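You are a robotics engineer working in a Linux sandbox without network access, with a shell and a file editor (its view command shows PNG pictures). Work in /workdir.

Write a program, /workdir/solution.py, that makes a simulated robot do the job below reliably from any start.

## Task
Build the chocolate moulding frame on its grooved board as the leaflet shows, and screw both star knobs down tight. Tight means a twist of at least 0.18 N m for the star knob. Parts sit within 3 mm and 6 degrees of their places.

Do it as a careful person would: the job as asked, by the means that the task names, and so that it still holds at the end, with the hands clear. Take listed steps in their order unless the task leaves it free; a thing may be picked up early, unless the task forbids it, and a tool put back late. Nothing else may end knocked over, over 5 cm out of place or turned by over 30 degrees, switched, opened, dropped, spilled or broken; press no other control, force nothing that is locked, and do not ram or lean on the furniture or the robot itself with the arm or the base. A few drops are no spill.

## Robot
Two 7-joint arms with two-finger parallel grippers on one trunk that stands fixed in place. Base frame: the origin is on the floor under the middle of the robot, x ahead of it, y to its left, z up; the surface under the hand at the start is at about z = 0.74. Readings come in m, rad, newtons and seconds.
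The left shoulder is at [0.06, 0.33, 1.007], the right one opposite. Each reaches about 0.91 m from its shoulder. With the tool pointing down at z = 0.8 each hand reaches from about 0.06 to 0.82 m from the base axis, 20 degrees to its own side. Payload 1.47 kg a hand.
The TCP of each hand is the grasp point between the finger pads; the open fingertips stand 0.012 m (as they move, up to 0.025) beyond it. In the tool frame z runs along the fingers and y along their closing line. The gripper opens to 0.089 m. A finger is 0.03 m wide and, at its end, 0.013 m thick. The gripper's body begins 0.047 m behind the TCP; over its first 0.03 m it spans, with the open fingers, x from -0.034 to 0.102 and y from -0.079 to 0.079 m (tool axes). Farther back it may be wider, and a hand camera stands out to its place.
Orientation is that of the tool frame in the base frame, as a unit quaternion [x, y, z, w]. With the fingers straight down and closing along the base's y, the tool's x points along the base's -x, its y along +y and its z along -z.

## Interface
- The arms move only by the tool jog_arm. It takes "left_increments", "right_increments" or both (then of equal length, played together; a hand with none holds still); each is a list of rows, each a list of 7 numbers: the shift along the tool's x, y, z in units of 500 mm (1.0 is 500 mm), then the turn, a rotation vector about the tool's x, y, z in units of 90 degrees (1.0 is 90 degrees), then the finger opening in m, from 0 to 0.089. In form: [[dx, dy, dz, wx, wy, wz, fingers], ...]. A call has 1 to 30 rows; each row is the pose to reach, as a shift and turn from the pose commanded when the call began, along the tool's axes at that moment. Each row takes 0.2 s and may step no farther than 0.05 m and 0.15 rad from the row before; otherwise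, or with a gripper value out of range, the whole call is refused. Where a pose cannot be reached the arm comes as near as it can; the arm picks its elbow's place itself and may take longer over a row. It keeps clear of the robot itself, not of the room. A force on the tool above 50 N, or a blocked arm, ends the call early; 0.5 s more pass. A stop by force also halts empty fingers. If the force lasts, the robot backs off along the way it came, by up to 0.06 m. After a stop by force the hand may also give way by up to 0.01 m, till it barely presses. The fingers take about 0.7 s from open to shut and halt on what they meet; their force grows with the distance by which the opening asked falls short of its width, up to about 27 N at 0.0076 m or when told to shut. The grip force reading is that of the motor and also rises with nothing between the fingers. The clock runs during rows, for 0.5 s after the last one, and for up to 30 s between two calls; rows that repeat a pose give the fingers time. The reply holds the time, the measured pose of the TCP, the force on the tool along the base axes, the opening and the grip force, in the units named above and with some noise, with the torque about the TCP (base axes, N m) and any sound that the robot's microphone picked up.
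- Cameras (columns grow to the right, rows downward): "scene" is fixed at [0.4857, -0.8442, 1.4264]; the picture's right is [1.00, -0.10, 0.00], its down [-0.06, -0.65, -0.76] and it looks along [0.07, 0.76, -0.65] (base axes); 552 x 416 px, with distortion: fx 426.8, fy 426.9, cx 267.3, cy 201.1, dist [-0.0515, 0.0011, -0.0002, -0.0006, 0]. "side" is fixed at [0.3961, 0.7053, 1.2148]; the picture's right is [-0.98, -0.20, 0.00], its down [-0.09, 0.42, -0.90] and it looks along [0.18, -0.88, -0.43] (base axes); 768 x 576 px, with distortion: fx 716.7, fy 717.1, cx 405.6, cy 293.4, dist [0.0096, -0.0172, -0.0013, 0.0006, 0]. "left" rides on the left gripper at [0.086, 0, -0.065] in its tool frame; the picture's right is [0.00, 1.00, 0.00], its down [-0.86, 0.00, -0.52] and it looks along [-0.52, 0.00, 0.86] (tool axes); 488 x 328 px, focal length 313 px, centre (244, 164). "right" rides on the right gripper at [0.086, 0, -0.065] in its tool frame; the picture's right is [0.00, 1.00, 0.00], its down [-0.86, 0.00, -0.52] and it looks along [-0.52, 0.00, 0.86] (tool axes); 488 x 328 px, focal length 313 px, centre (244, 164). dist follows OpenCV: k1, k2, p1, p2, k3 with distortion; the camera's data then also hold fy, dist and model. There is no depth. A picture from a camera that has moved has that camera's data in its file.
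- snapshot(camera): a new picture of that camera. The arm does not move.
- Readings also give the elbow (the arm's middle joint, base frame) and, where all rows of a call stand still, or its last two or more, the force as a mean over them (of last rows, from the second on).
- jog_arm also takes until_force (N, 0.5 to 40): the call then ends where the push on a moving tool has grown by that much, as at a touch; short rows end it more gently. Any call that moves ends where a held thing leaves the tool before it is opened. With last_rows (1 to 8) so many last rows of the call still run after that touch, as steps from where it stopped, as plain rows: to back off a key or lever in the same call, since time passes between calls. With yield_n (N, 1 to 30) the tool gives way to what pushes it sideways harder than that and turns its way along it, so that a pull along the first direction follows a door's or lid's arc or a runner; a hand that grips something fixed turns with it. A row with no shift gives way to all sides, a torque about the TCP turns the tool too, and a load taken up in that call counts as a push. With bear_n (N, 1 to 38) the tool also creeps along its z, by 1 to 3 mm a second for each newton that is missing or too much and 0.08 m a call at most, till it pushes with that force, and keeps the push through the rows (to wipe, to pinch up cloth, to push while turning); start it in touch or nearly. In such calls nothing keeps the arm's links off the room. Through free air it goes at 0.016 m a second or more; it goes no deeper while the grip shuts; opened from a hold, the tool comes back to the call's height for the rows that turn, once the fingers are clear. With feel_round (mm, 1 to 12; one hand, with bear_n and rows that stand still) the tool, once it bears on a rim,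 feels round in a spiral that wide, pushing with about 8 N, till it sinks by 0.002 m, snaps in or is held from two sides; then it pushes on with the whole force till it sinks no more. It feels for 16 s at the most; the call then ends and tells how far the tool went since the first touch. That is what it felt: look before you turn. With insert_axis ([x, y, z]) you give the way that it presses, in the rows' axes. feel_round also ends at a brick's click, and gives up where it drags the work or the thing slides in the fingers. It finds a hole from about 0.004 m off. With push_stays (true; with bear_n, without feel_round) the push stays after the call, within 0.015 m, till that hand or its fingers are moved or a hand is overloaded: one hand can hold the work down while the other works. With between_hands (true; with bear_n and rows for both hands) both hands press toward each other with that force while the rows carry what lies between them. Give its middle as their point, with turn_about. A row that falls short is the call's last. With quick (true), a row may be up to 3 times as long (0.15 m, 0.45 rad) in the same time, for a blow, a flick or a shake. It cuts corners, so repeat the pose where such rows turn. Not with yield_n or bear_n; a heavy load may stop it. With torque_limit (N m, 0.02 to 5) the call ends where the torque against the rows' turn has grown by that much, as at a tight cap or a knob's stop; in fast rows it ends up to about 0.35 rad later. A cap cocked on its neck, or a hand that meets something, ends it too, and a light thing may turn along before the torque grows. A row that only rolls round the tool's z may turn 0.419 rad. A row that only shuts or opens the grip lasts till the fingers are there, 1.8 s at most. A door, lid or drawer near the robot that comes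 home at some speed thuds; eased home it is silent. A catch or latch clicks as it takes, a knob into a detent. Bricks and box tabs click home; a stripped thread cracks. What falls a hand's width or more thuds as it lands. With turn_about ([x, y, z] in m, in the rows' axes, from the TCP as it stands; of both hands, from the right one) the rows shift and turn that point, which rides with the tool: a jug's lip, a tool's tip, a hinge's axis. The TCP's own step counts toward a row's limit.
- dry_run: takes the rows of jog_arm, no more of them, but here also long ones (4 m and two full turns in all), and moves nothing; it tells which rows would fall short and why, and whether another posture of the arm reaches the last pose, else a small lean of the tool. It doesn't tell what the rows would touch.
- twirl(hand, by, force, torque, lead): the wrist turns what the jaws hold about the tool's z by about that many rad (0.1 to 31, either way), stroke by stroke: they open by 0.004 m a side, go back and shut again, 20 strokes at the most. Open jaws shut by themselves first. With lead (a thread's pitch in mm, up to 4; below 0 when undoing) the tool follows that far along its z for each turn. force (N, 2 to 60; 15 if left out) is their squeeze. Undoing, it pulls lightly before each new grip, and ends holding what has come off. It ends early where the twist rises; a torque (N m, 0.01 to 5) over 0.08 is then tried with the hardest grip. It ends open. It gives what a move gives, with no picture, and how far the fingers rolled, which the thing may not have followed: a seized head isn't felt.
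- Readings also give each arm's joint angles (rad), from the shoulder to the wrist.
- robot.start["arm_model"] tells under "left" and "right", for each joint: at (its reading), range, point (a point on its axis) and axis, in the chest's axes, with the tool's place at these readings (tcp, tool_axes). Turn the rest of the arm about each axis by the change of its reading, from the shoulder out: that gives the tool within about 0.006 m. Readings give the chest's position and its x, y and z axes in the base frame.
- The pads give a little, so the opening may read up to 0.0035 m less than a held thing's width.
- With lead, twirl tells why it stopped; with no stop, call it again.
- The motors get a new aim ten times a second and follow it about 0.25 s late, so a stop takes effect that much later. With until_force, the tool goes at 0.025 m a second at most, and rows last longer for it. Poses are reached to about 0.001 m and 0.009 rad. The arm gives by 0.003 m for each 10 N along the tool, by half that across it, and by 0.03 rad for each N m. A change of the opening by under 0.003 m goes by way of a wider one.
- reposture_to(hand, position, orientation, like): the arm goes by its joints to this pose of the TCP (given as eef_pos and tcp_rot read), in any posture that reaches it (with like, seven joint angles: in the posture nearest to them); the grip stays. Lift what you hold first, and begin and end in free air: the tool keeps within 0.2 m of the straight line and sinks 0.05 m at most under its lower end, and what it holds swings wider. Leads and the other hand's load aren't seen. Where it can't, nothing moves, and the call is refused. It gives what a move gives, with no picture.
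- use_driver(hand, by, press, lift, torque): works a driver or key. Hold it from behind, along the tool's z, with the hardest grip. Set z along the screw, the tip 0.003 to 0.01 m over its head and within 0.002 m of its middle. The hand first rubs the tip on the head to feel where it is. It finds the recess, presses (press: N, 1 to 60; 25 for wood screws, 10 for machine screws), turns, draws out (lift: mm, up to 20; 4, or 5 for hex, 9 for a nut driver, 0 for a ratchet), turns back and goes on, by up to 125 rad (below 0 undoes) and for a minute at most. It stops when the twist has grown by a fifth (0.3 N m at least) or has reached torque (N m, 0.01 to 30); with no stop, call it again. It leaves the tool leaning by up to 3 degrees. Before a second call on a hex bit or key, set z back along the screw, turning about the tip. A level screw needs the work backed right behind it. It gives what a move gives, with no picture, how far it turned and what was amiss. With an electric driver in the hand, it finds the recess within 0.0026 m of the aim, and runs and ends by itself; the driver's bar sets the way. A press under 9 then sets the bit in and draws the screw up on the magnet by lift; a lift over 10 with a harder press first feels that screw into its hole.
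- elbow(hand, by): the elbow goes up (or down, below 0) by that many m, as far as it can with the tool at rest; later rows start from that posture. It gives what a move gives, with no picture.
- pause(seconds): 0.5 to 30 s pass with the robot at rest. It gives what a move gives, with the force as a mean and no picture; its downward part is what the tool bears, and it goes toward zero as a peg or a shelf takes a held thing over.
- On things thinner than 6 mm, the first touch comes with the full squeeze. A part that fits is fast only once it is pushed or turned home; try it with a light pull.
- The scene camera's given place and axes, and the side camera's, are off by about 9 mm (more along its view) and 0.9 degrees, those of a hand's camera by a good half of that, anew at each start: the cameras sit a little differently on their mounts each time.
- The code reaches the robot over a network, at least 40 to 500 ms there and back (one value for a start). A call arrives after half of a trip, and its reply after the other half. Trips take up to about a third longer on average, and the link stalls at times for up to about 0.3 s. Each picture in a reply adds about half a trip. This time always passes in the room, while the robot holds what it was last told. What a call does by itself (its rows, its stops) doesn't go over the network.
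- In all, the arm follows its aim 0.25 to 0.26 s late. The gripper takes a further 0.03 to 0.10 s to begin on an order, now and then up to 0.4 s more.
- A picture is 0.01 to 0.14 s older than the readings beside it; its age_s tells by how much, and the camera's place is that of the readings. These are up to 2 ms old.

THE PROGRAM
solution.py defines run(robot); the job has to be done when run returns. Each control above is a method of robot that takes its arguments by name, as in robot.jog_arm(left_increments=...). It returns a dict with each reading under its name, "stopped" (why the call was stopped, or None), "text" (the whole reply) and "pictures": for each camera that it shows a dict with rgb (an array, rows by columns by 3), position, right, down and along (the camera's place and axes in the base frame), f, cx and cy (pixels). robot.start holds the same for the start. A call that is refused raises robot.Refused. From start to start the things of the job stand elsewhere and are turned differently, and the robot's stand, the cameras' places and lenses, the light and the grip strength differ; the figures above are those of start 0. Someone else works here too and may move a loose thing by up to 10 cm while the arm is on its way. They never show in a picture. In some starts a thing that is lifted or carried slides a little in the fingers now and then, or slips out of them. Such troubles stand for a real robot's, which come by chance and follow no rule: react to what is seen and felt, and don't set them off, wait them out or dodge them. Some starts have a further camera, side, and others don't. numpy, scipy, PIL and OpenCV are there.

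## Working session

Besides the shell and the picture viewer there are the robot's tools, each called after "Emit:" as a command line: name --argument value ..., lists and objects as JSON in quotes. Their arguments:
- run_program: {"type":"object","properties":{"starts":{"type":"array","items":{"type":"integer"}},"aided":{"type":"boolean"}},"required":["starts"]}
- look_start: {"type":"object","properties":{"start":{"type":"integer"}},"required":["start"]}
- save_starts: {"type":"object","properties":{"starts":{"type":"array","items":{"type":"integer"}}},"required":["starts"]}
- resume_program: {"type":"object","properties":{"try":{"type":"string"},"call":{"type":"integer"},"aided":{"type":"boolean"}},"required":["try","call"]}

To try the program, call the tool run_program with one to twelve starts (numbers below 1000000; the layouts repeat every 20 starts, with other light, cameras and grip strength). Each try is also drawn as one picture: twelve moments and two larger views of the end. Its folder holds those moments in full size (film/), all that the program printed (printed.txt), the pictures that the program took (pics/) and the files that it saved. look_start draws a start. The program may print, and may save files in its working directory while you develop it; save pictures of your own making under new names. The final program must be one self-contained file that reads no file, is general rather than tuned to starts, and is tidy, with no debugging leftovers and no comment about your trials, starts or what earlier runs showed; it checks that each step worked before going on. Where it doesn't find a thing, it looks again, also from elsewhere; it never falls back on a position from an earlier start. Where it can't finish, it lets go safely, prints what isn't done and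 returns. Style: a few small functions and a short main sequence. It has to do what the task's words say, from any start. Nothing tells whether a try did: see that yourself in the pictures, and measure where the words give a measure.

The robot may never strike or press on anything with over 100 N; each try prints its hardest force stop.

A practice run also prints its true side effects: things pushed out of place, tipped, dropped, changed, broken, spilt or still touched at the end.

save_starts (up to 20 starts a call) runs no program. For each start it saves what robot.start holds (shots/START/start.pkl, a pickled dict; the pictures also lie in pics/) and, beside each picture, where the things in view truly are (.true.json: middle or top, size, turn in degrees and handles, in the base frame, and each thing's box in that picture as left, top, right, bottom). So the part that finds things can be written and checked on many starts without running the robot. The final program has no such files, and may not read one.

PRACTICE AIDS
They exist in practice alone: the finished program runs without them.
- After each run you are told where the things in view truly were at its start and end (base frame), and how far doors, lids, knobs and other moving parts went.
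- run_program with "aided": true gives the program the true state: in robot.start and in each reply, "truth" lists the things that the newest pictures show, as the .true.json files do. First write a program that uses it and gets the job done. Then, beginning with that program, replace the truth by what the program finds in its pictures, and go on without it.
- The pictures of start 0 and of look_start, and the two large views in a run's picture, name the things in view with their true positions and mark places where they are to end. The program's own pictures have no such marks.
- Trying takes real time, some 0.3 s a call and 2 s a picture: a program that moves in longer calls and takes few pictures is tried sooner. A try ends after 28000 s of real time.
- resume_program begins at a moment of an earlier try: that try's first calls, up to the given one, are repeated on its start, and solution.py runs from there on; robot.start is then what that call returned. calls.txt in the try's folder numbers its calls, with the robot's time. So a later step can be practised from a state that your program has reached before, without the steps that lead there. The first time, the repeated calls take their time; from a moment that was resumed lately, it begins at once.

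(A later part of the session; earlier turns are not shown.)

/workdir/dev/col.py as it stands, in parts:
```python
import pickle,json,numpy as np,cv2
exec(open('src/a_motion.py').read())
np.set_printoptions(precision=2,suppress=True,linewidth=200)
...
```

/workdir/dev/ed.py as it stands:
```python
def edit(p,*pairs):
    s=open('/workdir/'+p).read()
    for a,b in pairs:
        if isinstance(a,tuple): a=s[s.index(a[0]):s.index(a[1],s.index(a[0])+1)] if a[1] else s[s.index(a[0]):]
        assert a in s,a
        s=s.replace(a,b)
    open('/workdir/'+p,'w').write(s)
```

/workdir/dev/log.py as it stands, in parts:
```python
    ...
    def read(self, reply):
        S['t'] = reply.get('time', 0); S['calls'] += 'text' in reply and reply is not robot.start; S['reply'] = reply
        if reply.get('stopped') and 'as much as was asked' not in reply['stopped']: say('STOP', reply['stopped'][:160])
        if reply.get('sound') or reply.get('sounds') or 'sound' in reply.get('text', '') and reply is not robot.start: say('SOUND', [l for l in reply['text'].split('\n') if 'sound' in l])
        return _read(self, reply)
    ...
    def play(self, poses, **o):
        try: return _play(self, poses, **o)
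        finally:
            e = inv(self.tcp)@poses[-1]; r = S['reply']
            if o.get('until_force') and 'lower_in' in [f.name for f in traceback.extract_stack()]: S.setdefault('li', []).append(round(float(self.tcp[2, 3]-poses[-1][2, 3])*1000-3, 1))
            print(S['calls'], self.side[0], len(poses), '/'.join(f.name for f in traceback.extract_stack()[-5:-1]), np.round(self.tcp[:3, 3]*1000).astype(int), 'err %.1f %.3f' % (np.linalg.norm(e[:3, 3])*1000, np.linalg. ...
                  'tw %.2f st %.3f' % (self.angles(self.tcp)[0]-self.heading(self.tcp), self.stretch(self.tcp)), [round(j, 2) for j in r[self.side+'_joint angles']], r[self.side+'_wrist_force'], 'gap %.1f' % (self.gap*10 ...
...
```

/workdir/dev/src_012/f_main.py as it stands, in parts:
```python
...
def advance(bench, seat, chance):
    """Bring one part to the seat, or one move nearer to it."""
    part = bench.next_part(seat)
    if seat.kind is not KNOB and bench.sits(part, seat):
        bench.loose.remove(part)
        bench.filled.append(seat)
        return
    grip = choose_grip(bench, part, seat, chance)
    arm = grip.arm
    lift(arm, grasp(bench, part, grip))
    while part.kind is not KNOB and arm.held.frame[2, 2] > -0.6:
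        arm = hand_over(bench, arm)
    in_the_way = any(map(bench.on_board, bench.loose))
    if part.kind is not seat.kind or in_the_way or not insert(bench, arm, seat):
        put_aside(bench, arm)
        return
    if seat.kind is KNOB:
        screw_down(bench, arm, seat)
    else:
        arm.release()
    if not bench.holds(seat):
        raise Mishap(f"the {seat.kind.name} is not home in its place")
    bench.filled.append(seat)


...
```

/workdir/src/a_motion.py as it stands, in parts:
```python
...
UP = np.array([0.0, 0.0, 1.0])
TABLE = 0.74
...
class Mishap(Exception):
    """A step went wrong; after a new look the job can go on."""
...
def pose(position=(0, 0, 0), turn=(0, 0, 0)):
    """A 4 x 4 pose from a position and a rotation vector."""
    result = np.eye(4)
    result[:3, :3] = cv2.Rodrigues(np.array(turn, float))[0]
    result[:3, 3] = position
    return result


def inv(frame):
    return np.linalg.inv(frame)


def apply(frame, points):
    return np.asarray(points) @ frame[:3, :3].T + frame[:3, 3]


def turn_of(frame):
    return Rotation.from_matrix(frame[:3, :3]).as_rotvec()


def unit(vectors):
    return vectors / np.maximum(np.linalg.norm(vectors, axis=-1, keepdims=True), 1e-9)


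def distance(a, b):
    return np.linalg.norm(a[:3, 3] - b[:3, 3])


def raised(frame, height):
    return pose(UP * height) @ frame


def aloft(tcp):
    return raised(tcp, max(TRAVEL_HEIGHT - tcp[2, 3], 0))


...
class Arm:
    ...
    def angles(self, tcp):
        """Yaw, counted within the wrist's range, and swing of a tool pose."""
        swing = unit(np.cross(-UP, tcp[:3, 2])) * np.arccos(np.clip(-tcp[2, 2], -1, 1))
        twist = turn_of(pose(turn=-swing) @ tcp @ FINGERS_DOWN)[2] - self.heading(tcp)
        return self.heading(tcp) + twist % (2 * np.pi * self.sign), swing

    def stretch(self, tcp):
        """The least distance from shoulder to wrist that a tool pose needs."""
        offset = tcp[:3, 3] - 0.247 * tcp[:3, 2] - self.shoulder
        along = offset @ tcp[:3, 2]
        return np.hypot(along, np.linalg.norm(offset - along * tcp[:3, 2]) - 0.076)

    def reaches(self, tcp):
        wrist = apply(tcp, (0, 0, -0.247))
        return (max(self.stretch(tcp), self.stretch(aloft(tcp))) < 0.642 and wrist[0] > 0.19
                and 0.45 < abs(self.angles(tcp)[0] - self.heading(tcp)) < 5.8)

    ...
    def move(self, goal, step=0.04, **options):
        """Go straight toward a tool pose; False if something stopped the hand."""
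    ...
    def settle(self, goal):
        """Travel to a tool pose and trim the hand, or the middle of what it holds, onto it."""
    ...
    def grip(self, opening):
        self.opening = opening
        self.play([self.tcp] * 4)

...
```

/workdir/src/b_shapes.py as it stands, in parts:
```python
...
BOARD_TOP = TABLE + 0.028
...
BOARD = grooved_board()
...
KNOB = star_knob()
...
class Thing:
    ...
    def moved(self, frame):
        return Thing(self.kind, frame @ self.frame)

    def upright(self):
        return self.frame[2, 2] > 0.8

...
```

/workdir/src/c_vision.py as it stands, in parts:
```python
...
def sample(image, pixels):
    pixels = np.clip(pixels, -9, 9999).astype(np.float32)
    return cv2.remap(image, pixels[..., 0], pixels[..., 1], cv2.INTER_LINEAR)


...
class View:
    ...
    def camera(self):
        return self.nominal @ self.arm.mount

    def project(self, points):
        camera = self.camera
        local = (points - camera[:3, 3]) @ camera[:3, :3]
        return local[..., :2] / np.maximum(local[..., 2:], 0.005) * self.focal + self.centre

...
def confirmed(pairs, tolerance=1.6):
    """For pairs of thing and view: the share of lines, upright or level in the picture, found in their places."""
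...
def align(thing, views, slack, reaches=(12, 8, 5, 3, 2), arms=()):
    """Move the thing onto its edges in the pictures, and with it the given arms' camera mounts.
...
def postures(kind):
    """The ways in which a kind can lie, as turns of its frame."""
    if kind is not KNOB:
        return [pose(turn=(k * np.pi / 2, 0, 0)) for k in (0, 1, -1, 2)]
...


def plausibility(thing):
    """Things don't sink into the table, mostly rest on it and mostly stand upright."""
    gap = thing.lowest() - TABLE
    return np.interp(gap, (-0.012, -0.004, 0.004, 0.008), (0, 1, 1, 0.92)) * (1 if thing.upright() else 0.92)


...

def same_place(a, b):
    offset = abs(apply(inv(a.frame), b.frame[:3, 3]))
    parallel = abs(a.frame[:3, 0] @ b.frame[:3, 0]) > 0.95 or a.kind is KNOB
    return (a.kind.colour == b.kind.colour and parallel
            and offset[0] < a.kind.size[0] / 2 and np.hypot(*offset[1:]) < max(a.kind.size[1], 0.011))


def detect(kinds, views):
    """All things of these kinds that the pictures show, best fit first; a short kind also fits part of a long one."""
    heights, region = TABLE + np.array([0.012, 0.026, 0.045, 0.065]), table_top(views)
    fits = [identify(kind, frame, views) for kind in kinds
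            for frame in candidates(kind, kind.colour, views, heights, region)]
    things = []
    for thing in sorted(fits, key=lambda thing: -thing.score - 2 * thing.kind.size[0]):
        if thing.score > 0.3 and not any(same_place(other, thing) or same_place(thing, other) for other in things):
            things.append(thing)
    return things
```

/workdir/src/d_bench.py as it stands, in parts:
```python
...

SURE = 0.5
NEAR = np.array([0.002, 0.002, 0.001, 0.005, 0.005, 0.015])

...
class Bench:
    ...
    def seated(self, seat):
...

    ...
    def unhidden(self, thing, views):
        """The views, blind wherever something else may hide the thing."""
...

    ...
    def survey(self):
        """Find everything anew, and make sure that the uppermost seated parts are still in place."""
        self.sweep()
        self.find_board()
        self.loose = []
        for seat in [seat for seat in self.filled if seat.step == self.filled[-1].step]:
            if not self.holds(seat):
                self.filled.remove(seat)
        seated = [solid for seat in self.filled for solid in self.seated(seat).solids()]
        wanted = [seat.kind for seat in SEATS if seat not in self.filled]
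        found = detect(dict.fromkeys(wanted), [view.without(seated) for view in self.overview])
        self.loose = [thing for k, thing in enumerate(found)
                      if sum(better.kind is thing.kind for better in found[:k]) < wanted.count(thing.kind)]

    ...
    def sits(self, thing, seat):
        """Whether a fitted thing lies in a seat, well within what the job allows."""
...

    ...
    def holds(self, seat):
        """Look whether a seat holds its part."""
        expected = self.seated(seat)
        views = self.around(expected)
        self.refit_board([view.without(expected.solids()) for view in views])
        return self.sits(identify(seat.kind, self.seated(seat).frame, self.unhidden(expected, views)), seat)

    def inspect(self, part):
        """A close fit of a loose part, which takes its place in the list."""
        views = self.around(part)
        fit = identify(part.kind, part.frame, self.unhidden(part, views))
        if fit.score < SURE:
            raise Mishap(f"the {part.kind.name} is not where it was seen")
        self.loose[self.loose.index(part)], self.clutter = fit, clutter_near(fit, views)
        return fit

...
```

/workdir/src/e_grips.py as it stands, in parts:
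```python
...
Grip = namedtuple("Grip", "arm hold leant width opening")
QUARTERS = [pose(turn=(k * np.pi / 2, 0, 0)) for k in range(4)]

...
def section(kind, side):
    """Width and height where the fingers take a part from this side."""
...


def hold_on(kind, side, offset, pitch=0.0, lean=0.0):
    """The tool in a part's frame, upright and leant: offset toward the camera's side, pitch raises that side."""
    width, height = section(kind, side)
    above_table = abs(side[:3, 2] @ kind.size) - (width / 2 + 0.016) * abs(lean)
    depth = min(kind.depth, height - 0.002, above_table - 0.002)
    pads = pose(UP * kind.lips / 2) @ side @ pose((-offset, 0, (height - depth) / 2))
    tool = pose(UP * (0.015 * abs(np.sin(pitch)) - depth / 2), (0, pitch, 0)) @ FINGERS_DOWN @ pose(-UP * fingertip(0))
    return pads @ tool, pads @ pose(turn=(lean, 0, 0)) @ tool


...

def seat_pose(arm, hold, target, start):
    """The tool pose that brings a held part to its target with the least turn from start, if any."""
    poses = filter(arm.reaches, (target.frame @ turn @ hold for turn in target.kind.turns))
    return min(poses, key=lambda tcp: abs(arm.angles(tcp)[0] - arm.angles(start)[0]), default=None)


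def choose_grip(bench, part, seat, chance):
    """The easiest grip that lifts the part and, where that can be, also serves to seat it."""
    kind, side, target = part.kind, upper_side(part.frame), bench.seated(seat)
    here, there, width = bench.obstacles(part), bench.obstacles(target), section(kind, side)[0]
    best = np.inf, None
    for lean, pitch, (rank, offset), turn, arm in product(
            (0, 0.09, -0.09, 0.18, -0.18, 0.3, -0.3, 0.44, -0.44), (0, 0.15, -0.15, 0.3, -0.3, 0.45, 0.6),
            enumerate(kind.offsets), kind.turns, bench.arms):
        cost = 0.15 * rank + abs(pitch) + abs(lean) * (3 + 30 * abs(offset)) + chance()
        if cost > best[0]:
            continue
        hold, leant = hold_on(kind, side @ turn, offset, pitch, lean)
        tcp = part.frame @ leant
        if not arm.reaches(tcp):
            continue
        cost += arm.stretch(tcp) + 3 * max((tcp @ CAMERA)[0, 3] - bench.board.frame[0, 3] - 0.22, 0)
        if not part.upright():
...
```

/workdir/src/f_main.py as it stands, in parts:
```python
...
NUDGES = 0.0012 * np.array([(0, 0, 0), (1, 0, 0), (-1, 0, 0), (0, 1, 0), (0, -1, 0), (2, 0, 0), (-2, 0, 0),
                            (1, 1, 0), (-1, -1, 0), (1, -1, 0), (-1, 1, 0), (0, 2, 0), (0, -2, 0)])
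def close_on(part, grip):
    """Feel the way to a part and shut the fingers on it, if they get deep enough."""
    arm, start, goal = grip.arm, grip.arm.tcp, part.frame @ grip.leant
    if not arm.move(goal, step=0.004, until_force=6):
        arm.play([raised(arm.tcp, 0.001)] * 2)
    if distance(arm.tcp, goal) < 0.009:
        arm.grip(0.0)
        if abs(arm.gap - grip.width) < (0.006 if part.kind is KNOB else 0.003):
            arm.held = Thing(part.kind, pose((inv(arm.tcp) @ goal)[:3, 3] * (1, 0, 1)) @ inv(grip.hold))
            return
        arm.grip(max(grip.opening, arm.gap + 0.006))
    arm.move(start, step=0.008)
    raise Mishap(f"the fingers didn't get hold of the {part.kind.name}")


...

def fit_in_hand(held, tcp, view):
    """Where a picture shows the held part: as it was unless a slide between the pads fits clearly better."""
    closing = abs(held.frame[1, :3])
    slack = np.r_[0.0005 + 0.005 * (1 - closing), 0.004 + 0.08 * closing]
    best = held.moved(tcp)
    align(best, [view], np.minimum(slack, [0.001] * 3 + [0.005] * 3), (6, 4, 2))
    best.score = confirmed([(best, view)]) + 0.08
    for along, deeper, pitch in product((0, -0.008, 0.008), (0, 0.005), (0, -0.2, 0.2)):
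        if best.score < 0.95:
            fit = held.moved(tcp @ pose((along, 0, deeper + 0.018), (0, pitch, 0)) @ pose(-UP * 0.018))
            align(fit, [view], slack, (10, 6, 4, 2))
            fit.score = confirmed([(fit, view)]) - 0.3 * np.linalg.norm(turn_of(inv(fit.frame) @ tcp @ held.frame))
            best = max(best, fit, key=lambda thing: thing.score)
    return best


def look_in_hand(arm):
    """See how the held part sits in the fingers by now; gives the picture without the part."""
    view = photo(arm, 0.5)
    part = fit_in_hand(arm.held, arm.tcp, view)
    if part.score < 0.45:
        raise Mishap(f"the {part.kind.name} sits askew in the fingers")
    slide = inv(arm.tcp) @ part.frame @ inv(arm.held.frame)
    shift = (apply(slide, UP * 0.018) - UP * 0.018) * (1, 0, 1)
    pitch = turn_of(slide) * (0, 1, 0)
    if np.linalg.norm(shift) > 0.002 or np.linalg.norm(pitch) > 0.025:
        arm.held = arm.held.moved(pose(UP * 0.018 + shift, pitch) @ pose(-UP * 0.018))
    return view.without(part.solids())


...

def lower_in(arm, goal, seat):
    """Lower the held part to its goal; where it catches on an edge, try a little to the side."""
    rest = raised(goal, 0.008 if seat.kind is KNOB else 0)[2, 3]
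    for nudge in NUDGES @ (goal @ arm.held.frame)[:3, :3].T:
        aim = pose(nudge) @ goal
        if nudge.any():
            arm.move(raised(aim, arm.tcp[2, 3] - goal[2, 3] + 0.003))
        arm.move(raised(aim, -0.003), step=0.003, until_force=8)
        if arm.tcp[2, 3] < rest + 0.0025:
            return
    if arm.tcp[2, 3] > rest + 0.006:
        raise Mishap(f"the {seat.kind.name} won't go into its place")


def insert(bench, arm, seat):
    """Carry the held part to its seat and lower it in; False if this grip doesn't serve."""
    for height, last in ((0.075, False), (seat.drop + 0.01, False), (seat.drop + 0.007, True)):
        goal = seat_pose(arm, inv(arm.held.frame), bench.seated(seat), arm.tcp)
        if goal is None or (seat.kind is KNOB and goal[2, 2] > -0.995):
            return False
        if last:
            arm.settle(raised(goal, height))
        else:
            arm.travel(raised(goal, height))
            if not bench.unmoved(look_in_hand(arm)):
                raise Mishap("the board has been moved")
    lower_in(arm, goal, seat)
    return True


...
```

```bash
cd /workdir && grep -v "^  File\|^    \|^Traceback" runs/014_start17/printed.txt | cut -c1-260 | head -70; grep -v "^  File\|^    \|^Traceback\|^left\|^right" runs/014_start3/printed.txt | cut -c1-200 | head -20
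```

```text
[5s c2 p0]   grip right hold [ 0.  0. 25.] pitch 0.00 lean 0.00 open 44
[14s c4 p0]   grip right hold [ 0.  0. 25.] pitch 0.00 lean 0.00 open 44
[22s c8 p0]   shut gap 30.8 off [ 1.9  0.4 -0.8]
--- offset 0 0
over knob [ 0.  -1.5 48. ] tilt 0 tcp [-1.2 -0.1 49.2] tw -0.80
hover knob [ 2.  -0.5 14. ] tilt 0 tcp [ 0.5  0.2 14.7] tw -0.80
touch knob [ 2.  -1.5 10. ] tilt 0 tcp [ 0.9 -0.7 10.9] tw -0.80
[47s c15 p0] STOP stopped in row 3 (right hand): it sank and bears again, or is held from two sides; the commanded pose is now the measured one
felt knob [-1.3  0.5  7. ] tilt 0 tcp [-2.3  1.6  7.5] tw -0.81 [0.3, -0.1, 0.6] t 47.3 stopped in row 3 (right hand): it sank and bears again, or is held from two sides; the commanded pose is now the measured one
time: 47.3
left_eef_pos: [0.53, 0.4501, 1.02]
left_tcp_rot: [0.931, -0.364, 0.0, 0.001]
left_wrist_force: [-1.0, 0.5, -0.5]
left_mean force: [0.09, 0.0, -0.06]
left_torque: [-0.03, 0.02, -0.02]
left_finger_gap: 0.089
left_gripper_force: 0.2
left_joint angles: [-0.033, 0.024, -0.22, 1.861, 0.005, 1.258, -1.0]
left_elbow: [0.1194, 0.3426, 1.2968]
right_eef_pos: [0.5639, -0.2975, 0.8505]
right_tcp_rot: [0.363, 0.932, -0.007, 0.004]
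right_wrist_force: [0.3, -0.1, 0.6]
right_mean force: [-1.47, -0.32, 7.84]
right_torque: [-0.01, -0.05, 0.04]
right_finger_gap: 0.0308
right_gripper_force: 22.2
right_joint angles: [-0.173, 0.272, 0.255, 2.065, -0.115, 0.817, -2.246]
right_elbow: [0.1915, -0.3356, 1.2767]
right joints allow a turn about the tool's z of: [6.109, -0.873]
the right tool went since the first touch: [-0.002, 0.0027, -0.0033]
chest position: [0.0002, 0.0, 1.007]
chest axes: [[1.0, 0.0, 0.0], [0.0, 1.0, 0.0], [0.0, 0.0, 1.0]]
stopped in row 3 (right hand): it sank and bears again, or is held from two sides; the commanded pose is now the measured one
turned knob [-1.3  0.5  7. ] tilt 0 tcp [-0.6 -0.5  6.4] tw -4.41 [-2.0, -3.5, 8.4] t 50.8 
pulled knob [1.  0.5 9. ] tilt 0 tcp [ 0.9 -0.9  7.8] tw -4.41 [0.4, -2.9, -6.1] t 52.8 
--- offset 1.5 0
hover knob [-1.3  4.5 14. ] tilt 4 tcp [-2.8  6.3 17. ] tw -0.80
touch knob [-1.3  4.5 10. ] tilt 4 tcp [-2.3  6.4 12.8] tw -0.80
[81s c27 p0] STOP stopped in row 3 (right hand): it sank and bears again, or is held from two sides; the commanded pose is now the measured one
felt knob [-0.3  0.5  7. ] tilt 0 tcp [-2.   1.5 10.1] tw -0.79 [-0.4, -0.5, 0.7] t 81.3 stopped in row 3 (right hand): it sank and bears again, or is held from two sides; the commanded pose is now the measured one
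turned knob [-0.3  0.5  7. ] tilt 0 tcp [ 0.2 -1.3  8.6] tw -4.39 [-2.2, -3.5, 8.2] t 84.9 
pulled knob [0.  0.5 7. ] tilt 0 tcp [ 1.  -1.3  9. ] tw -4.39 [0.5, -3.4, -5.2] t 87.0 
--- offset 0 2
hover knob [1.  0.5 9. ] tilt 1 tcp [-0.9  2.  15.4] tw -0.81
touch knob [1.  0.5 7. ] tilt 0 tcp [-0.9  2.  13.7] tw -0.81
felt knob [0.6 0.4 7. ] tilt 0 tcp [-1.   2.3 12.1] tw -0.80 [7.4, -8.4, 8.0] t 118.5 
turned knob [0.9 0.3 7. ] tilt 0 tcp [ 1.2 -1.2 10.3] tw -4.40 [1.4, -10.9, 9.7] t 122.0 
pulled knob [0.2 0.2 7. ] tilt 0 tcp [ 1.3 -1.8 10.4] tw -4.40 [-0.5, -3.4, -5.2] t 124.1 
--- offset -2 -2
<run_path>.Mishap: the right hand met something on its way
[135s c45 p0] end, real 185 cpu 2
[6s c2 p0]   grip right hold [-0.  0. 25.] pitch 0.00 lean 0.00 open 44
[14s c4 p0]   grip right hold [-0.  0. 25.] pitch 0.00 lean 0.00 open 44
[23s c8 p0]   shut gap 30.8 off [-0.7  0.4 -0.5]
--- offset 0 0
over knob [-0.7  0.5 50. ] tilt 0 tcp [-0.5  0.4 50.6] tw -0.80
hover knob [-0.7 -0.5 15. ] tilt 0 tcp [ 0.5 -0.3 15.2] tw -0.79
touch knob [0.3 0.5 7. ] tilt 0 tcp [0.1 0.6 8.2] tw -0.79
[50s c16 p0] STOP stopped in row 3 (right hand): it sank and bears again, or is held from two sides; the commanded pose is now the measured one
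felt knob [0.6 0.4 7. ] tilt 0 tcp [ 0.6 -0.1  7.8] tw -0.81 [-0.5, -1.0, 1.1] t 50.2 stopped in row 3 (right hand): it sank and bears again, or is held from two sides; the commanded pose is now the m
time: 50.2
the right tool went since the first touch: [-0.0032, -0.0028, -0.0001]
chest position: [0.0001, -0.0, 1.007]
chest axes: [[1.0, 0.0, 0.0], [0.0, 1.0, 0.0], [0.0, 0.0, 1.0]]
stopped in row 3 (right hand): it sank and bears again, or is held from two sides; the commanded pose is now the measured one
turned knob [0.6 0.4 7. ] tilt 0 tcp [0.  0.6 7.1] tw -4.41 [-5.2, -1.0, 9.1] t 54.4 
pulled knob [ 0.6  1.4 10. ] tilt 1 tcp [0.6 2.  9.6] tw -4.40 [-1.0, 3.0, -8.1] t 57.2 
--- offset 1.5 0
<run_path>.Mishap: the right hand met something on its way
[70s c22 p0] end, real 88 cpu 1
```

```bash
cd /workdir && for d in runs/01[0-3]_start*; do [ -f $d/moves.txt ] || continue; grep -n "slipped" $d/printed.txt | while read l; do echo "$d $l"; done; grep -B2 "gap [0-3]\.[0-9] \|left the tool" $d/moves.txt | grep "travel\|lift\|settle\|lower" | grep -v "screw_down" | cut -c1-75,150-290 | head -9; done 2>/dev/null | cut -c1-200 | head -70
```

```text
579 r 2 build/advance/grasp/settle [ 787 -514  801] err 0.9 0.002 tw -2.79 37.2  
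317 r 2 settle/travel/go/move [ 803 -322  794] err 0.7 0.003 tw -4.74 st 0. {'until_force': 8} 
366 r 2 build/advance/grasp/settle [ 811 -322  795] err 0.3 0.008 tw -4.72 2.8  
416 r 2 settle/travel/go/move [ 820 -326  796] err 0.7 0.003 tw -4.68 st 0. {'until_force': 8} 
runs/013_start10 53:the side rail slipped out of the fingers; looking again
runs/013_start10 73:the side rail slipped out of the fingers; looking again
212 l 8 build/advance/lift/move [702 101 814] err 1.1 0.003 tw 5.07 st 0.60il_force': 15} 
280 l 8 build/advance/lift/move [703 104 815] err 1.2 0.003 tw 5.06 st 0.60until_force': 15} 
281 l 3 insert/travel/go/move [704 103 882] err 1.7 0.002 tw 5.06 st 0.618 
347 l 2 build/advance/grasp/settle [717  82 816] err 1.0 0.007 tw 2.02 st 0  
runs/013_start19 102:the star knob slipped out of the fingers; looking again
411 r 8 build/advance/lift/move [ 750 -435  805] err 1.8 0.000 tw -4.63 st  {'until_force': 15} 
412 r 3 insert/travel/go/move [ 750 -437  882] err 2.1 0.003 tw -4.63 st 0.  
413 r 12 insert/travel/go/move [ 633 -227  904] err 193.8 0.048 tw -4.90 st stopped in row 8 (right hand): the held thing left the tool; the comma
414 r 19 use/travel/go/move [ 528 -452 1019] err 3.1 0.010 tw -2.15 st 0.48
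469 r 2 build/advance/grasp/settle [ 717 -372  799] err 1.2 0.007 tw -1.55 p 43.8  
```

```bash
cd /workdir && n=$(grep -n "inspect side rail" runs/013_start1/printed.txt | head -1 | cut -d: -f1); tail -n +$n runs/013_start1/printed.txt | grep -v "board 0\|sits True" | cut -c1-170 | head -50; n=$(grep -n "inspect side rail" runs/013_start10/printed.txt | head -1 | cut -d: -f1); tail -n +$n runs/013_start10/printed.txt | grep -v "board 0\|sits True\|unfold" | cut -c1-170 | head -48
```

```text
[379s c207 p57] inspect side rail 0.92 err[ 0.2 -0.1 -0.6] yaw0.1 tilt0.2/0.0
[379s c207 p57]   grip right hold [-80.   0.  24.] pitch 0.00 lean 0.00 open 27
[386s c210 p58]   hover 0.68 err[ 0.6  0.1 -0.6] yaw0.1 tilt0.2/0.0
[392s c214 p58]   shut gap 14.1 off [ 0.6  0.5 -0. ]
[398s c218 p59]   in hand 0.92 0.92 moved [0. 0. 0.] pitch 0.0 err[ 0.7 -0.1 -0.5] yaw0.1 tilt0.1/0.0
[400s c220 p60]   in hand 0.95 0.95 moved [0. 0. 0.] pitch 0.0 err[ 0.4 -0.  -0.5] yaw0.1 tilt0.5/0.0
[411s c227 p60]   inserted True part at [-0.5 -0.7  0.1] [11.1, 3.1, 0.4]
[433s c237 p62]   unfold right [-0.35, 0.02, 0.1, 1.86, -0.0, 1.25, -0.99]
[439s c241 p64] inspect dividing rail 0.94 err[ 0.5 -0.2 -0.6] yaw0.2 tilt0.3/0.0
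[439s c241 p64]   grip right hold [-80.  -0.  24.] pitch 0.00 lean 0.00 open 21
[445s c244 p65]   hover 0.96 err[-0.2 -0.3 -0.6] yaw0.2 tilt0.2/0.0
[452s c248 p65]   shut gap 8.1 off [ 1.1 -0.2  0.1]
[457s c252 p66]   in hand 0.95 0.95 moved [0. 0. 0.] pitch 0.0 err[-1.3  0.3 -0.9] yaw-0.4 tilt0.1/0.0
[460s c254 p67]   in hand 0.92 0.92 moved [0. 0. 0.] pitch 0.0 err[-0.7 -0.3 -0.5] yaw0.1 tilt0.5/1.0
[467s c259 p67]   inserted True part at [-0.2 -0.6  0.1] [0.1]
[483s c270 p71] inspect side rail 0.68 err[ 0.1 -0.3 -0.4] yaw0.4 tilt91.0/90.0
[483s c270 p71]   grip right hold [-80.    0.   25.2] pitch 1.57 lean 0.18 open 42
[490s c273 p72]   hover 0.06 err[79.  12.1 -0.9] yaw0.4 tilt91.0/90.0
the side rail has been moved; looking again
[516s c289 p78]   unfold left [0.17, 0.03, -0.43, 1.86, 0.01, 1.26, -1.0]
      side rail 0.86 [ 815 -295  747] LYING; clamp bar 0.91 [ 571 -425  751]; clamp bar 0.89 [ 504 -517  750]; star knob 0.95 [ 437 -414  751]; star knob 0.95 [ 763 -412 
[553s c313 p90] inspect side rail 0.68 err[ 0.4 -1.1 -0.6] yaw0.0 tilt91.8/90.0
[553s c313 p90]   grip right hold [-27.   -0.   28.7] pitch 1.57 lean 0.30 open 43
[560s c316 p91]   hover 0.93 err[ 0.8 -1.1 -1.4] yaw0.1 tilt91.8/90.0
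the fingers didn't get hold of the side rail; looking again
      side rail 0.84 [ 825 -296  747] LYING; clamp bar 0.95 [ 571 -423  751]; clamp bar 0.94 [ 505 -519  750]; star knob 0.97 [ 436 -413  752]; star knob 0.96 [ 763 -411 
[626s c360 p109] inspect side rail 0.68 err[ 0.1 -0.4 -0.3] yaw0.5 tilt90.2/90.0
[626s c360 p109]   grip right hold [-27.   -0.   28.7] pitch 1.57 lean 0.30 open 43
[633s c363 p110]   hover 0.91 err[ 0.9 -0.5 -1.3] yaw0.6 tilt90.2/90.0
the fingers didn't get hold of the side rail; looking again
[671s c386 p116]   unfold left [0.14, 0.03, -0.4, 1.86, 0.02, 1.26, -1.01]
      side rail 0.85 [ 834 -296  746] LYING; clamp bar 0.96 [ 571 -424  750]; clamp bar 0.93 [ 505 -518  749]; star knob 0.96 [ 437 -414  752]; star knob 0.95 [ 763 -412 
[708s c412 p128] inspect side rail 0.85 err[ 0.4 -1.2 -0.2] yaw-0.1 tilt89.7/90.0
[708s c412 p128]   grip right hold [-25.8   0.   34.9] pitch 1.57 lean 0.30 open 43
[715s c415 p129]   hover 0.88 err[ 0.8 -0.9 -1.1] yaw-0.1 tilt89.7/90.0
[720s c418 p129] STOP stopped in row 4 (right hand): the held thing left the tool; the commanded pose is now the measured one
the fingers didn't get hold of the side rail; looking again
Stopped: the tries are used up. Not done: side rail, clamp bar, clamp bar, star knob, star knob
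[730s c422 p129] end, real 805 cpu 63
                                                                                                                                                                          
[436s c201 p57] inspect side rail 0.83 err[-0.2 -0.4 -0.6] yaw0.5 tilt0.3/0.0
[436s c201 p57]   grip left hold [-80.  -0.  24.] pitch 0.00 lean 0.00 open 27
[445s c204 p58]   hover 0.9 err[-0.4 -0.3 -0.7] yaw0.4 tilt0.3/0.0
[458s c211 p58]   shut gap 14.1 off [-0.4 -1.   0.1]
the side rail slipped out of the fingers; looking again
      side rail 0.87 [703  24 759]; side rail 0.79 [787  23 760]; dividing rail 0.86 [744  23 761]; clamp bar 0.95 [ 567 -279  750]; clamp bar 0.93 [ 784 -283  750]; star
[600s c271 p82] inspect side rail 0.85 err[ 0.6  0.2 -0.7] yaw0.2 tilt0.3/0.0
[600s c271 p82]   grip left hold [-80.  -0.  24.] pitch 0.00 lean 0.00 open 27
[608s c274 p83]   hover 0.89 err[ 0.2  0.3 -0.8] yaw0.2 tilt0.3/0.0
[618s c279 p83]   shut gap 13.9 off [ 1.2 -0.  -1.8]
the side rail slipped out of the fingers; looking again
      dividing rail 0.96 [746  23 758]; side rail 0.84 [699  42 759] LYING; side rail 0.81 [787  23 759]; clamp bar 0.97 [ 783 -282  749]; clamp bar 0.89 [ 567 -279  750]
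[756s c340 p107] inspect side rail 0.75 err[ 0.2 -0.4 -0.4] yaw0.6 tilt50.3/53.0
[756s c340 p107]   grip left hold [13.1 -0.  53.6] pitch 1.57 lean 0.44 open 39
[765s c343 p108]   hover 0.86 err[ 0.1 -0.8  0.5] yaw0.6 tilt50.3/53.0
the fingers didn't get hold of the side rail; looking again
      side rail 0.86 [799  16 754]; dividing rail 0.94 [757  19 759]; clamp bar 0.98 [ 784 -282  749]; side rail 0.71 [712  41 760] LYING; clamp bar 0.92 [ 567 -279  750]
[915s c409 p132] inspect side rail 0.7 err[ 0.6 -1.3 -1.1] yaw0.6 tilt84.8/67.0
[915s c409 p132]   grip left hold [-76.6   0.   48.1] pitch 1.57 lean 0.00 open 39
[924s c412 p133]   hover 0.73 err[ 2.  -0.9  0.6] yaw0.5 tilt84.8/67.0
[931s c415 p133]   shut gap 26.9 off [ 0.  -0.5  0. ]
[948s c421 p134]   in hand 0.93 0.93 moved [0. 0. 0.] pitch 0.0 err[ 2.  -0.7 -0.4] yaw0.6 tilt44.7/42.0
[962s c427 p134]   shut gap 14.4 off [0.1 0.  1.5]
[976s c432 p134]   handed over to right [0.859, 0.349, -0.302, 1.497, 0.103, 1.307, 0.552]
[979s c434 p135]   in hand 0.63 0.73 moved [0. 0. 0.] pitch 0.0 err[ 1.8 -0.6 -1.8] yaw0.4 tilt0.4/1.0
[983s c436 p136]   in hand 0.77 0.77 moved [0. 0. 0.] pitch 0.0 err[ 2.1 -0.4 -1.9] yaw0.4 tilt0.4/1.0
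[995s c442 p136]   inserted True part at [-1.3  0.6 -0.9] [11.3, -1.1]
[1019s c454 p140] inspect dividing rail 0.79 err[ 0.5  0.7 -0.5] yaw0.5 tilt0.2/0.0
[1019s c454 p140]   grip right hold [-78.9   0.   38.2] pitch 0.15 lean 0.09 open 22
[1032s c458 p141]   hover 0.89 err[ 0.8  0.2 -0.5] yaw0.4 tilt0.1/0.0
[1039s c461 p141]   shut gap 7.8 off [ 0.8 -0.2 -0.6]
[1046s c465 p142]   in hand 0.96 0.96 moved [0. 0. 0.] pitch 0.0 err[ 0.4 -0.3 -2.2] yaw-0.6 tilt0.4/1.0
[1049s c467 p143]   in hand 0.83 0.96 moved [-3.4  0.   4. ] pitch -0.5 err[ 4.5 -0.4 -5. ] yaw0.4 tilt0.4/1.0
[1056s c470 p143]   inserted True part at [ 2.5  1.1 -2.4] [-2.3]
[1105s c490 p147] inspect side rail 0.86 err[-0.  -0.5  0.1] yaw0.4 tilt2.0/0.0
[1105s c490 p147]   grip right hold [-75.4   0.   51.9] pitch 0.30 lean 0.18 open 24
[1121s c495 p148]   hover 0.91 err[-0.1 -0.   0.3] yaw0.4 tilt1.9/0.0
[1131s c500 p148]   shut gap 14.0 off [-0.1  0.1 -0.6]
[1137s c504 p149]   in hand 0.85 0.9 moved [0. 0. 0.] pitch 0.0 err[-0.  -0.1 -0.1] yaw-0.6 tilt0.2/1.0
[1141s c506 p150]   in hand 0.96 0.96 moved [0. 0. 0.] pitch 0.0 err[-0.1 -0.1 -0.9] yaw-0.5 tilt0.6/1.0
[1152s c511 p150]   inserted True part at [ 1.2 -0.2 -0.1] [11.1, 0.1]
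[1207s c532 p154] inspect clamp bar 0.9 err[ 0.4 -0.1 -0.5] yaw-0.2 tilt0.4/0.0
[1207s c532 p154]   grip right hold [ 0. -0. 25.] pitch 0.00 lean 0.00 open 37
[1216s c535 p155]   hover 0.98 err[ 0.1 -0.  -0.4] yaw-0.1 tilt0.4/0.0
[1224s c539 p155]   shut gap 24.1 off [ 1.2  2.1 -1.1]
[1232s c543 p156]   in hand 0.96 0.96 moved [0. 0. 0.] pitch 0.0 err[ 0.3 -0.  -0.1] yaw-0.4 tilt0.0/0.0
[1236s c545 p157]   in hand 0.96 0.96 moved [0. 0. 0.] pitch 0.0 err[-0.2 -0.1 -1. ] yaw0.1 tilt0.0/1.0
[1243s c548 p157]   inserted True part at [-0.3 -0.6  0.3] [0.3]
```

```bash
cd /workdir && cp -r src dev/src_013
cat dev/ed.py; cat > /tmp/e1.py <<'E'
exec(open('dev/ed.py').read())
edit('src/f_main.py',
(('def fit_in_hand(held','def look_in_hand'), '''def fit_in_hand(held, tcp, view):
    """Where a picture shows the held part: as it was unless sagging between the pads fits clearly better."""
    best, closing = held.moved(tcp), abs(held.frame[1, :3])
    slack = np.r_[0.0005 + 0.005 * abs(best.frame[2, :3]) * (1 - closing), 0.004 + 0.08 * closing]
    align(best, [view], np.minimum(slack, [0.001] * 3 + [0.005] * 3), (6, 4, 2))
    best.score = confirmed([(best, view)]) + 0.08
    for sag, pitch in product((0, 0.005), (0, -0.1, 0.1, -0.25, 0.25)):
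        if best.score < 0.95:
            fit = held.moved(raised(tcp, -sag) @ pose(UP * 0.018, (0, pitch, 0)) @ pose(-UP * 0.018))
            align(fit, [view], slack, (10, 6, 4, 2))
            fit.score = confirmed([(fit, view)]) - 0.3 * np.linalg.norm(turn_of(inv(fit.frame) @ tcp @ held.frame))
            best = max(best, fit, key=lambda thing: thing.score)
    return best


'''),
(('def lower_in(arm','def insert'), '''def lower_in(arm, goal):
    """Lower the held part to its goal; where it catches on an edge, try a little to the side."""
    for nudge in NUDGES @ (goal @ arm.held.frame)[:3, :3].T:
        aim = pose(nudge) @ goal
        if nudge.any():
            arm.move(raised(aim, arm.tcp[2, 3] - goal[2, 3] + 0.003))
        arm.move(raised(aim, -0.003), step=0.003, until_force=8)
        if arm.tcp[2, 3] < goal[2, 3] + 0.0025:
            return
    if arm.tcp[2, 3] > goal[2, 3] + 0.006:
        raise Mishap(f"the {arm.held.kind.name} won't go into its place")


def start_thread(arm, goal):
    """Feel the held knob onto its stud and turn it, jaws shut, until a light pull shows that it has caught."""
    middle = pose(arm.held.frame[:3, 3])
    for _ in range(3):
        arm.move(goal, step=0.003, until_force=4)
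        arm.play([arm.tcp] * 3, bear_n=10, feel_round=4)
        for _ in range(2):
            arm.play([arm.tcp @ middle @ pose(turn=UP * 0.14 * k) @ inv(middle) for k in range(1, 15)], bear_n=8)
        before = arm.tcp
        arm.move(raised(before, 0.012), step=0.002, until_force=4)
        if distance(arm.tcp, before) < 0.006:
            return
        arm.settle(raised(goal, 0.017))
    raise Mishap("the star knob doesn't catch on its thread")


'''),
('''    lower_in(arm, goal, seat)
''','''    if seat.kind is KNOB:
        start_thread(arm, goal)
    else:
        lower_in(arm, goal)
'''))
edit('src/e_grips.py',
(('def seat_pose','def choose_grip'), '''def seat_pose(arm, hold, target, start):
    """The tool pose, if any, that brings a held part to its target: with the least turn from start,
    or for a knob with the most room to turn it clockwise."""
    liked = 3 * np.pi if target.kind is KNOB else arm.angles(start)[0]
    poses = filter(arm.reaches, (target.frame @ turn @ hold for turn in target.kind.turns))
    return min(poses, key=lambda tcp: abs(arm.angles(tcp)[0] - liked), default=None)


'''))
E
python3 /tmp/e1.py; grep -n "feel_round\|until_force" dev/log.py | cut -c1-160
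```

```text
def edit(p,*pairs):
    s=open('/workdir/'+p).read()
    for a,b in pairs:
        if isinstance(a,tuple): a=s[s.index(a[0]):s.index(a[1],s.index(a[0])+1)] if a[1] else s[s.index(a[0]):]
        assert a in s,a
        s=s.replace(a,b)
    open('/workdir/'+p,'w').write(s)
34:            if o.get('until_force') and 'lower_in' in [f.name for f in traceback.extract_stack()]: S.setdefault('li', []).append(round(float(self.tcp[2, 3]-p
```

```bash
cd /workdir && cat > /tmp/e2.py <<'E'
exec(open('dev/ed.py').read())
edit('src/c_vision.py',
(('def plausibility(thing)','def same_place'), '''def clearance(thing, board):
    """How far a thing hovers above the table or the board."""
    points = apply(thing.frame, thing.kind.edges[:, 0])
    over = (abs(apply(inv(board.frame), points)[:, :2]) < BOARD.size[:2] / 2 - 0.004).all(1)
    return (points[:, 2] - np.where(over, BOARD_TOP - 0.002, TABLE)).min()


def plausibility(thing, board):
    """Things don't sink into what bears them, mostly rest on it and mostly stand upright."""
    resting = np.interp(clearance(thing, board), (-0.012, -0.004, 0.004, 0.008), (0, 1, 1, 0.92))
    return resting * (1 if thing.upright() else 0.92)


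def identify(kind, frame, views, board):
    """The best fit of a kind near a rough pose, whichever way up it lies."""
    def worth(view):
        offset = view.camera[:3, 3] - frame[:3, 3]
        seen = sample(view.sight, view.project(apply(frame, kind.edges[None, ::5, 0]))).mean()
        return seen * unit(offset)[2] ** 2 / np.linalg.norm(offset)

    views = sorted(views, key=worth)[-3:]
    things = [Thing(kind, frame @ turn) for turn in postures(kind)]
    for thing in things:
        thing.frame = raised(thing.frame, max(-clearance(thing, board), 0))
        thing.score = align(thing, views, kind.slack) * plausibility(thing, board)
    return max(things, key=lambda thing: thing.score)


'''),
('def detect(kinds, views):','def detect(kinds, views, board):'),
('identify(kind, frame, views) for kind','identify(kind, frame, views, board) for kind'))
edit('src/d_bench.py',
('for view in self.overview])\n        self.loose','for view in self.overview], self.board)\n        self.loose'),
('''        return self.sits(identify(seat.kind, self.seated(seat).frame, self.unhidden(expected, views)), seat)''',
'''        return self.sits(identify(seat.kind, self.seated(seat).frame, self.unhidden(expected, views), self.board), seat)'''),
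('''identify(part.kind, part.frame, self.unhidden(part, views))
        if fit.score < SURE:''','''identify(part.kind, part.frame, self.unhidden(part, views), self.board)
        if fit.score < (0.68 if part.kind is KNOB else 0.5):'''),
('SURE = 0.5\n',''))
edit('src/e_grips.py',
('''    above_table = abs(side[:3, 2] @ kind.size) - (width / 2 + 0.016) * abs(lean)
    depth = min(kind.depth, height - 0.002, above_table - 0.002)
''','''    depth = finger_depth(kind, side, lean)
'''),
('''def hold_on(kind''','''def finger_depth(kind, side, lean):
    """How deep the fingers take a part; leant, the lower one may reach down to the table."""
    width, height = section(kind, side)
    return min(kind.depth, height - 0.002, abs(side[:3, 2] @ kind.size) - (width / 2 + 0.011) * abs(lean))


def hold_on(kind'''),
('''    width, height = section(kind, side)
    depth = finger_depth(kind, side, lean)
''','''    height, depth = section(kind, side)[1], finger_depth(kind, side, lean)
'''),
('''    best = np.inf, None
    for lean, pitch, (rank, offset), turn, arm in product(
            (0, 0.09, -0.09, 0.18, -0.18, 0.3, -0.3, 0.44, -0.44), (0, 0.15, -0.15, 0.3, -0.3, 0.45, 0.6),
            enumerate(kind.offsets), kind.turns, bench.arms):
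''','''    leans = [lean for lean in LEANS if finger_depth(kind, side, lean) - width / 2 * abs(lean) > 0.002]
    best = np.inf, None
    for lean, pitch, (rank, offset), turn, arm in product(
            leans, PITCHES, enumerate(kind.offsets), kind.turns, bench.arms):
'''),
('''QUARTERS = [''','''LEANS = sorted(np.arange(-7, 8) * 0.06, key=abs)
PITCHES = (0, 0.15, -0.15, 0.3, -0.3, 0.45, 0.6)
QUARTERS = ['''))
edit('src/a_motion.py',
('''        return (max(self.stretch(tcp), self.stretch(aloft(tcp))) < 0.642 and wrist[0] > 0.19''',
'''        return (self.stretch(tcp) < 0.643 and self.stretch(aloft(tcp)) < 0.652 and wrist[0] > 0.19'''))
edit('src/f_main.py',
('''        arm.play([raised(arm.tcp, 0.001)] * 2)
''','''        arm.grip(grip.width + 0.005)
        arm.move(goal, step=0.002, until_force=4)
'''))
E
python3 /tmp/e2.py; cat dev/t9.py | head -60; cat dev/t6.py | head -40; grep -n "identify\|detect(" dev/t11.py
```

```text
# replay in-hand fits, board checks and inspections from logs against the truth
exec(open('dev/load.py').read())
def nearest(v,u): return min([t for t in v.truth if t.kind is u.kind],key=lambda t:distance(t.frame,u.frame),default=None)
for r in sys.argv[2:]:
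    arms,V=loadlog(r); print(r); ims=[]
    class B(Bench):
        def __init__(s,v):
            s.board=[t for t in v.truth if t.kind is BOARD]; s.board=s.board[0] if s.board else None; s.loose=[]; s.filled=[]
            if s.board:
                if s.board.frame[1,0]<0: s.board.frame=s.board.frame@BOARD.turns[1]
                s.filled=[q for q in SEATS if any(t.kind is q.kind and distance(t.frame,s.seated(q).frame)<0.004 for t in v.truth)]
    prev=None
    for i,v in enumerate(V):
        why=v.e['why']
        if v.e['held'] and 'h' in sys.argv[1]:
            h=Thing(KINDS[v.e['held'][0]],v.e['held'][1])
            if V[i-1].e['held']: h=prev
            f=fit_in_hand(h,v.e['tcp'],v); prev=f.moved(inv(v.e['tcp'])); t=nearest(v,f); b=B(v)
            vv=v.without(f.solids()); things=[b.board]+[b.seated(q) for q in b.filled]
            c=lambda M:round(float(confirmed([(x.moved(M),*b.unhidden(x,[vv])) for x in things],3)),2)
            print(i,f.kind.name,round(f.score,2),'moved',(prev.frame-h.frame)[:3,3]*1000,'%.1f'%np.degrees(turn_of(prev.frame@inv(h.frame))[1]),'err',((f.frame[:3,3]-t.frame[:3,3])@f.frame[:3,:3])*1000 if t else '','board',c(np.eye(4)),[c(pose(d)) for d in((.02,0,0),(0,.054,0),(.04,.03,0))])
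            ims.append(overlay(v,[f],2))
        elif 'around' in why and 'i' in sys.argv[1] and not getattr(v,'used',0) and i+1<len(V):
            V[i+1].used=1; t=aimed(v); b=B(v); b.loose=[x for x in v.truth if x.kind is not BOARD]; b.filled=[]
            vs=b.unhidden(t,V[i:i+2]); u=identify(t.kind,t.frame@pose((.001,-.001,0.001)),vs)
            print(i,why[-3],t.kind.name,round(u.score,2),diff(u,t))
    if ims: sheet(ims[::2],4)
# offline grip planning on the true layouts
exec(open('dev/load.py').read())
import json
def layout(s):
    th={}
    for f in glob.glob(f'shots/{s}/pics/*.true.json'):
        for t in json.load(open(f))['things']: th[(t['name'],tuple(t['centre']))]=t
    th=[x for x in map(truth_thing,th.values()) if x]
    class R: start=pickle.load(open(f'shots/{s}/start.pkl','rb'))
    b=Bench(R); b.board=[t for t in th if t.kind is BOARD][0]; b.loose=[t for t in th if t.kind is not BOARD]
    if b.board.frame[1,0]<0: b.board.frame=b.board.frame@BOARD.turns[1]
    return b
if __name__=='__main__':
  for s in map(int,sys.argv[1:]):
    b=layout(s); out=[]; t0=time.time()
    b.look=lambda arm,tcp:(arm.side[0],tcp)
    for seat in SEATS:
        p=min([t for t in b.loose if t.kind is seat.kind],key=lambda t:distance(t.frame,b.seated(seat).frame))
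        b.around(p); b.around(b.seated(seat))
        g=choose_grip(b,p,seat,lambda:0); tcp=p.frame@g.leant
        e=seat_pose(g.arm,g.hold,b.seated(seat),tcp) if p.upright() else None
        h=inv(g.hold); pitch=np.arcsin(-h[2,0]*np.sign(h[0,0]))if p.kind is not KNOB else np.arccos(min(-h[2,2],1)); lean=np.linalg.norm(turn_of(inv(g.hold)@g.leant))
        txt=f"{p.kind.name[0]}{p.kind.name.split()[1][0]}:{g.arm.side[0]}{-(g.hold[:3,3]+0.025*g.hold[:3,2])@g.hold[:3,0]*-1000:.0f}"
        if abs(pitch)>.01: txt+=f" p{pitch:.2f}"
        if lean>.01: txt+=f" L{lean:.2f}"
        c=crowding(tcp,g.opening,b.obstacles(p))
        if c>0.1: txt+=f" crowd{c:.1f}"
        if g.opening-g.width<0.012: txt+=" tight"
        if e is None: txt+=" RELAY"
        else:
            d=abs(g.arm.angles(e)[0]-g.arm.angles(tcp)[0]); c=crowding(e,g.width+.006,b.obstacles(b.seated(seat)))
            if d>1.6: txt+=f" turn{d:.1f}"
            if c>0.1: txt+=f" seatcrowd{c:.1f}"
        out.append(txt); b.loose.remove(p); b.filled.append(seat)
    print(s,' | '.join(out),round(time.time()-t0,1))
11:        t0=time.time(); found=detect(dict.fromkeys(t.kind for t in loose),[v.without([s for t in seated for s in t.solids()]) for v in ov]); out=[]
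```

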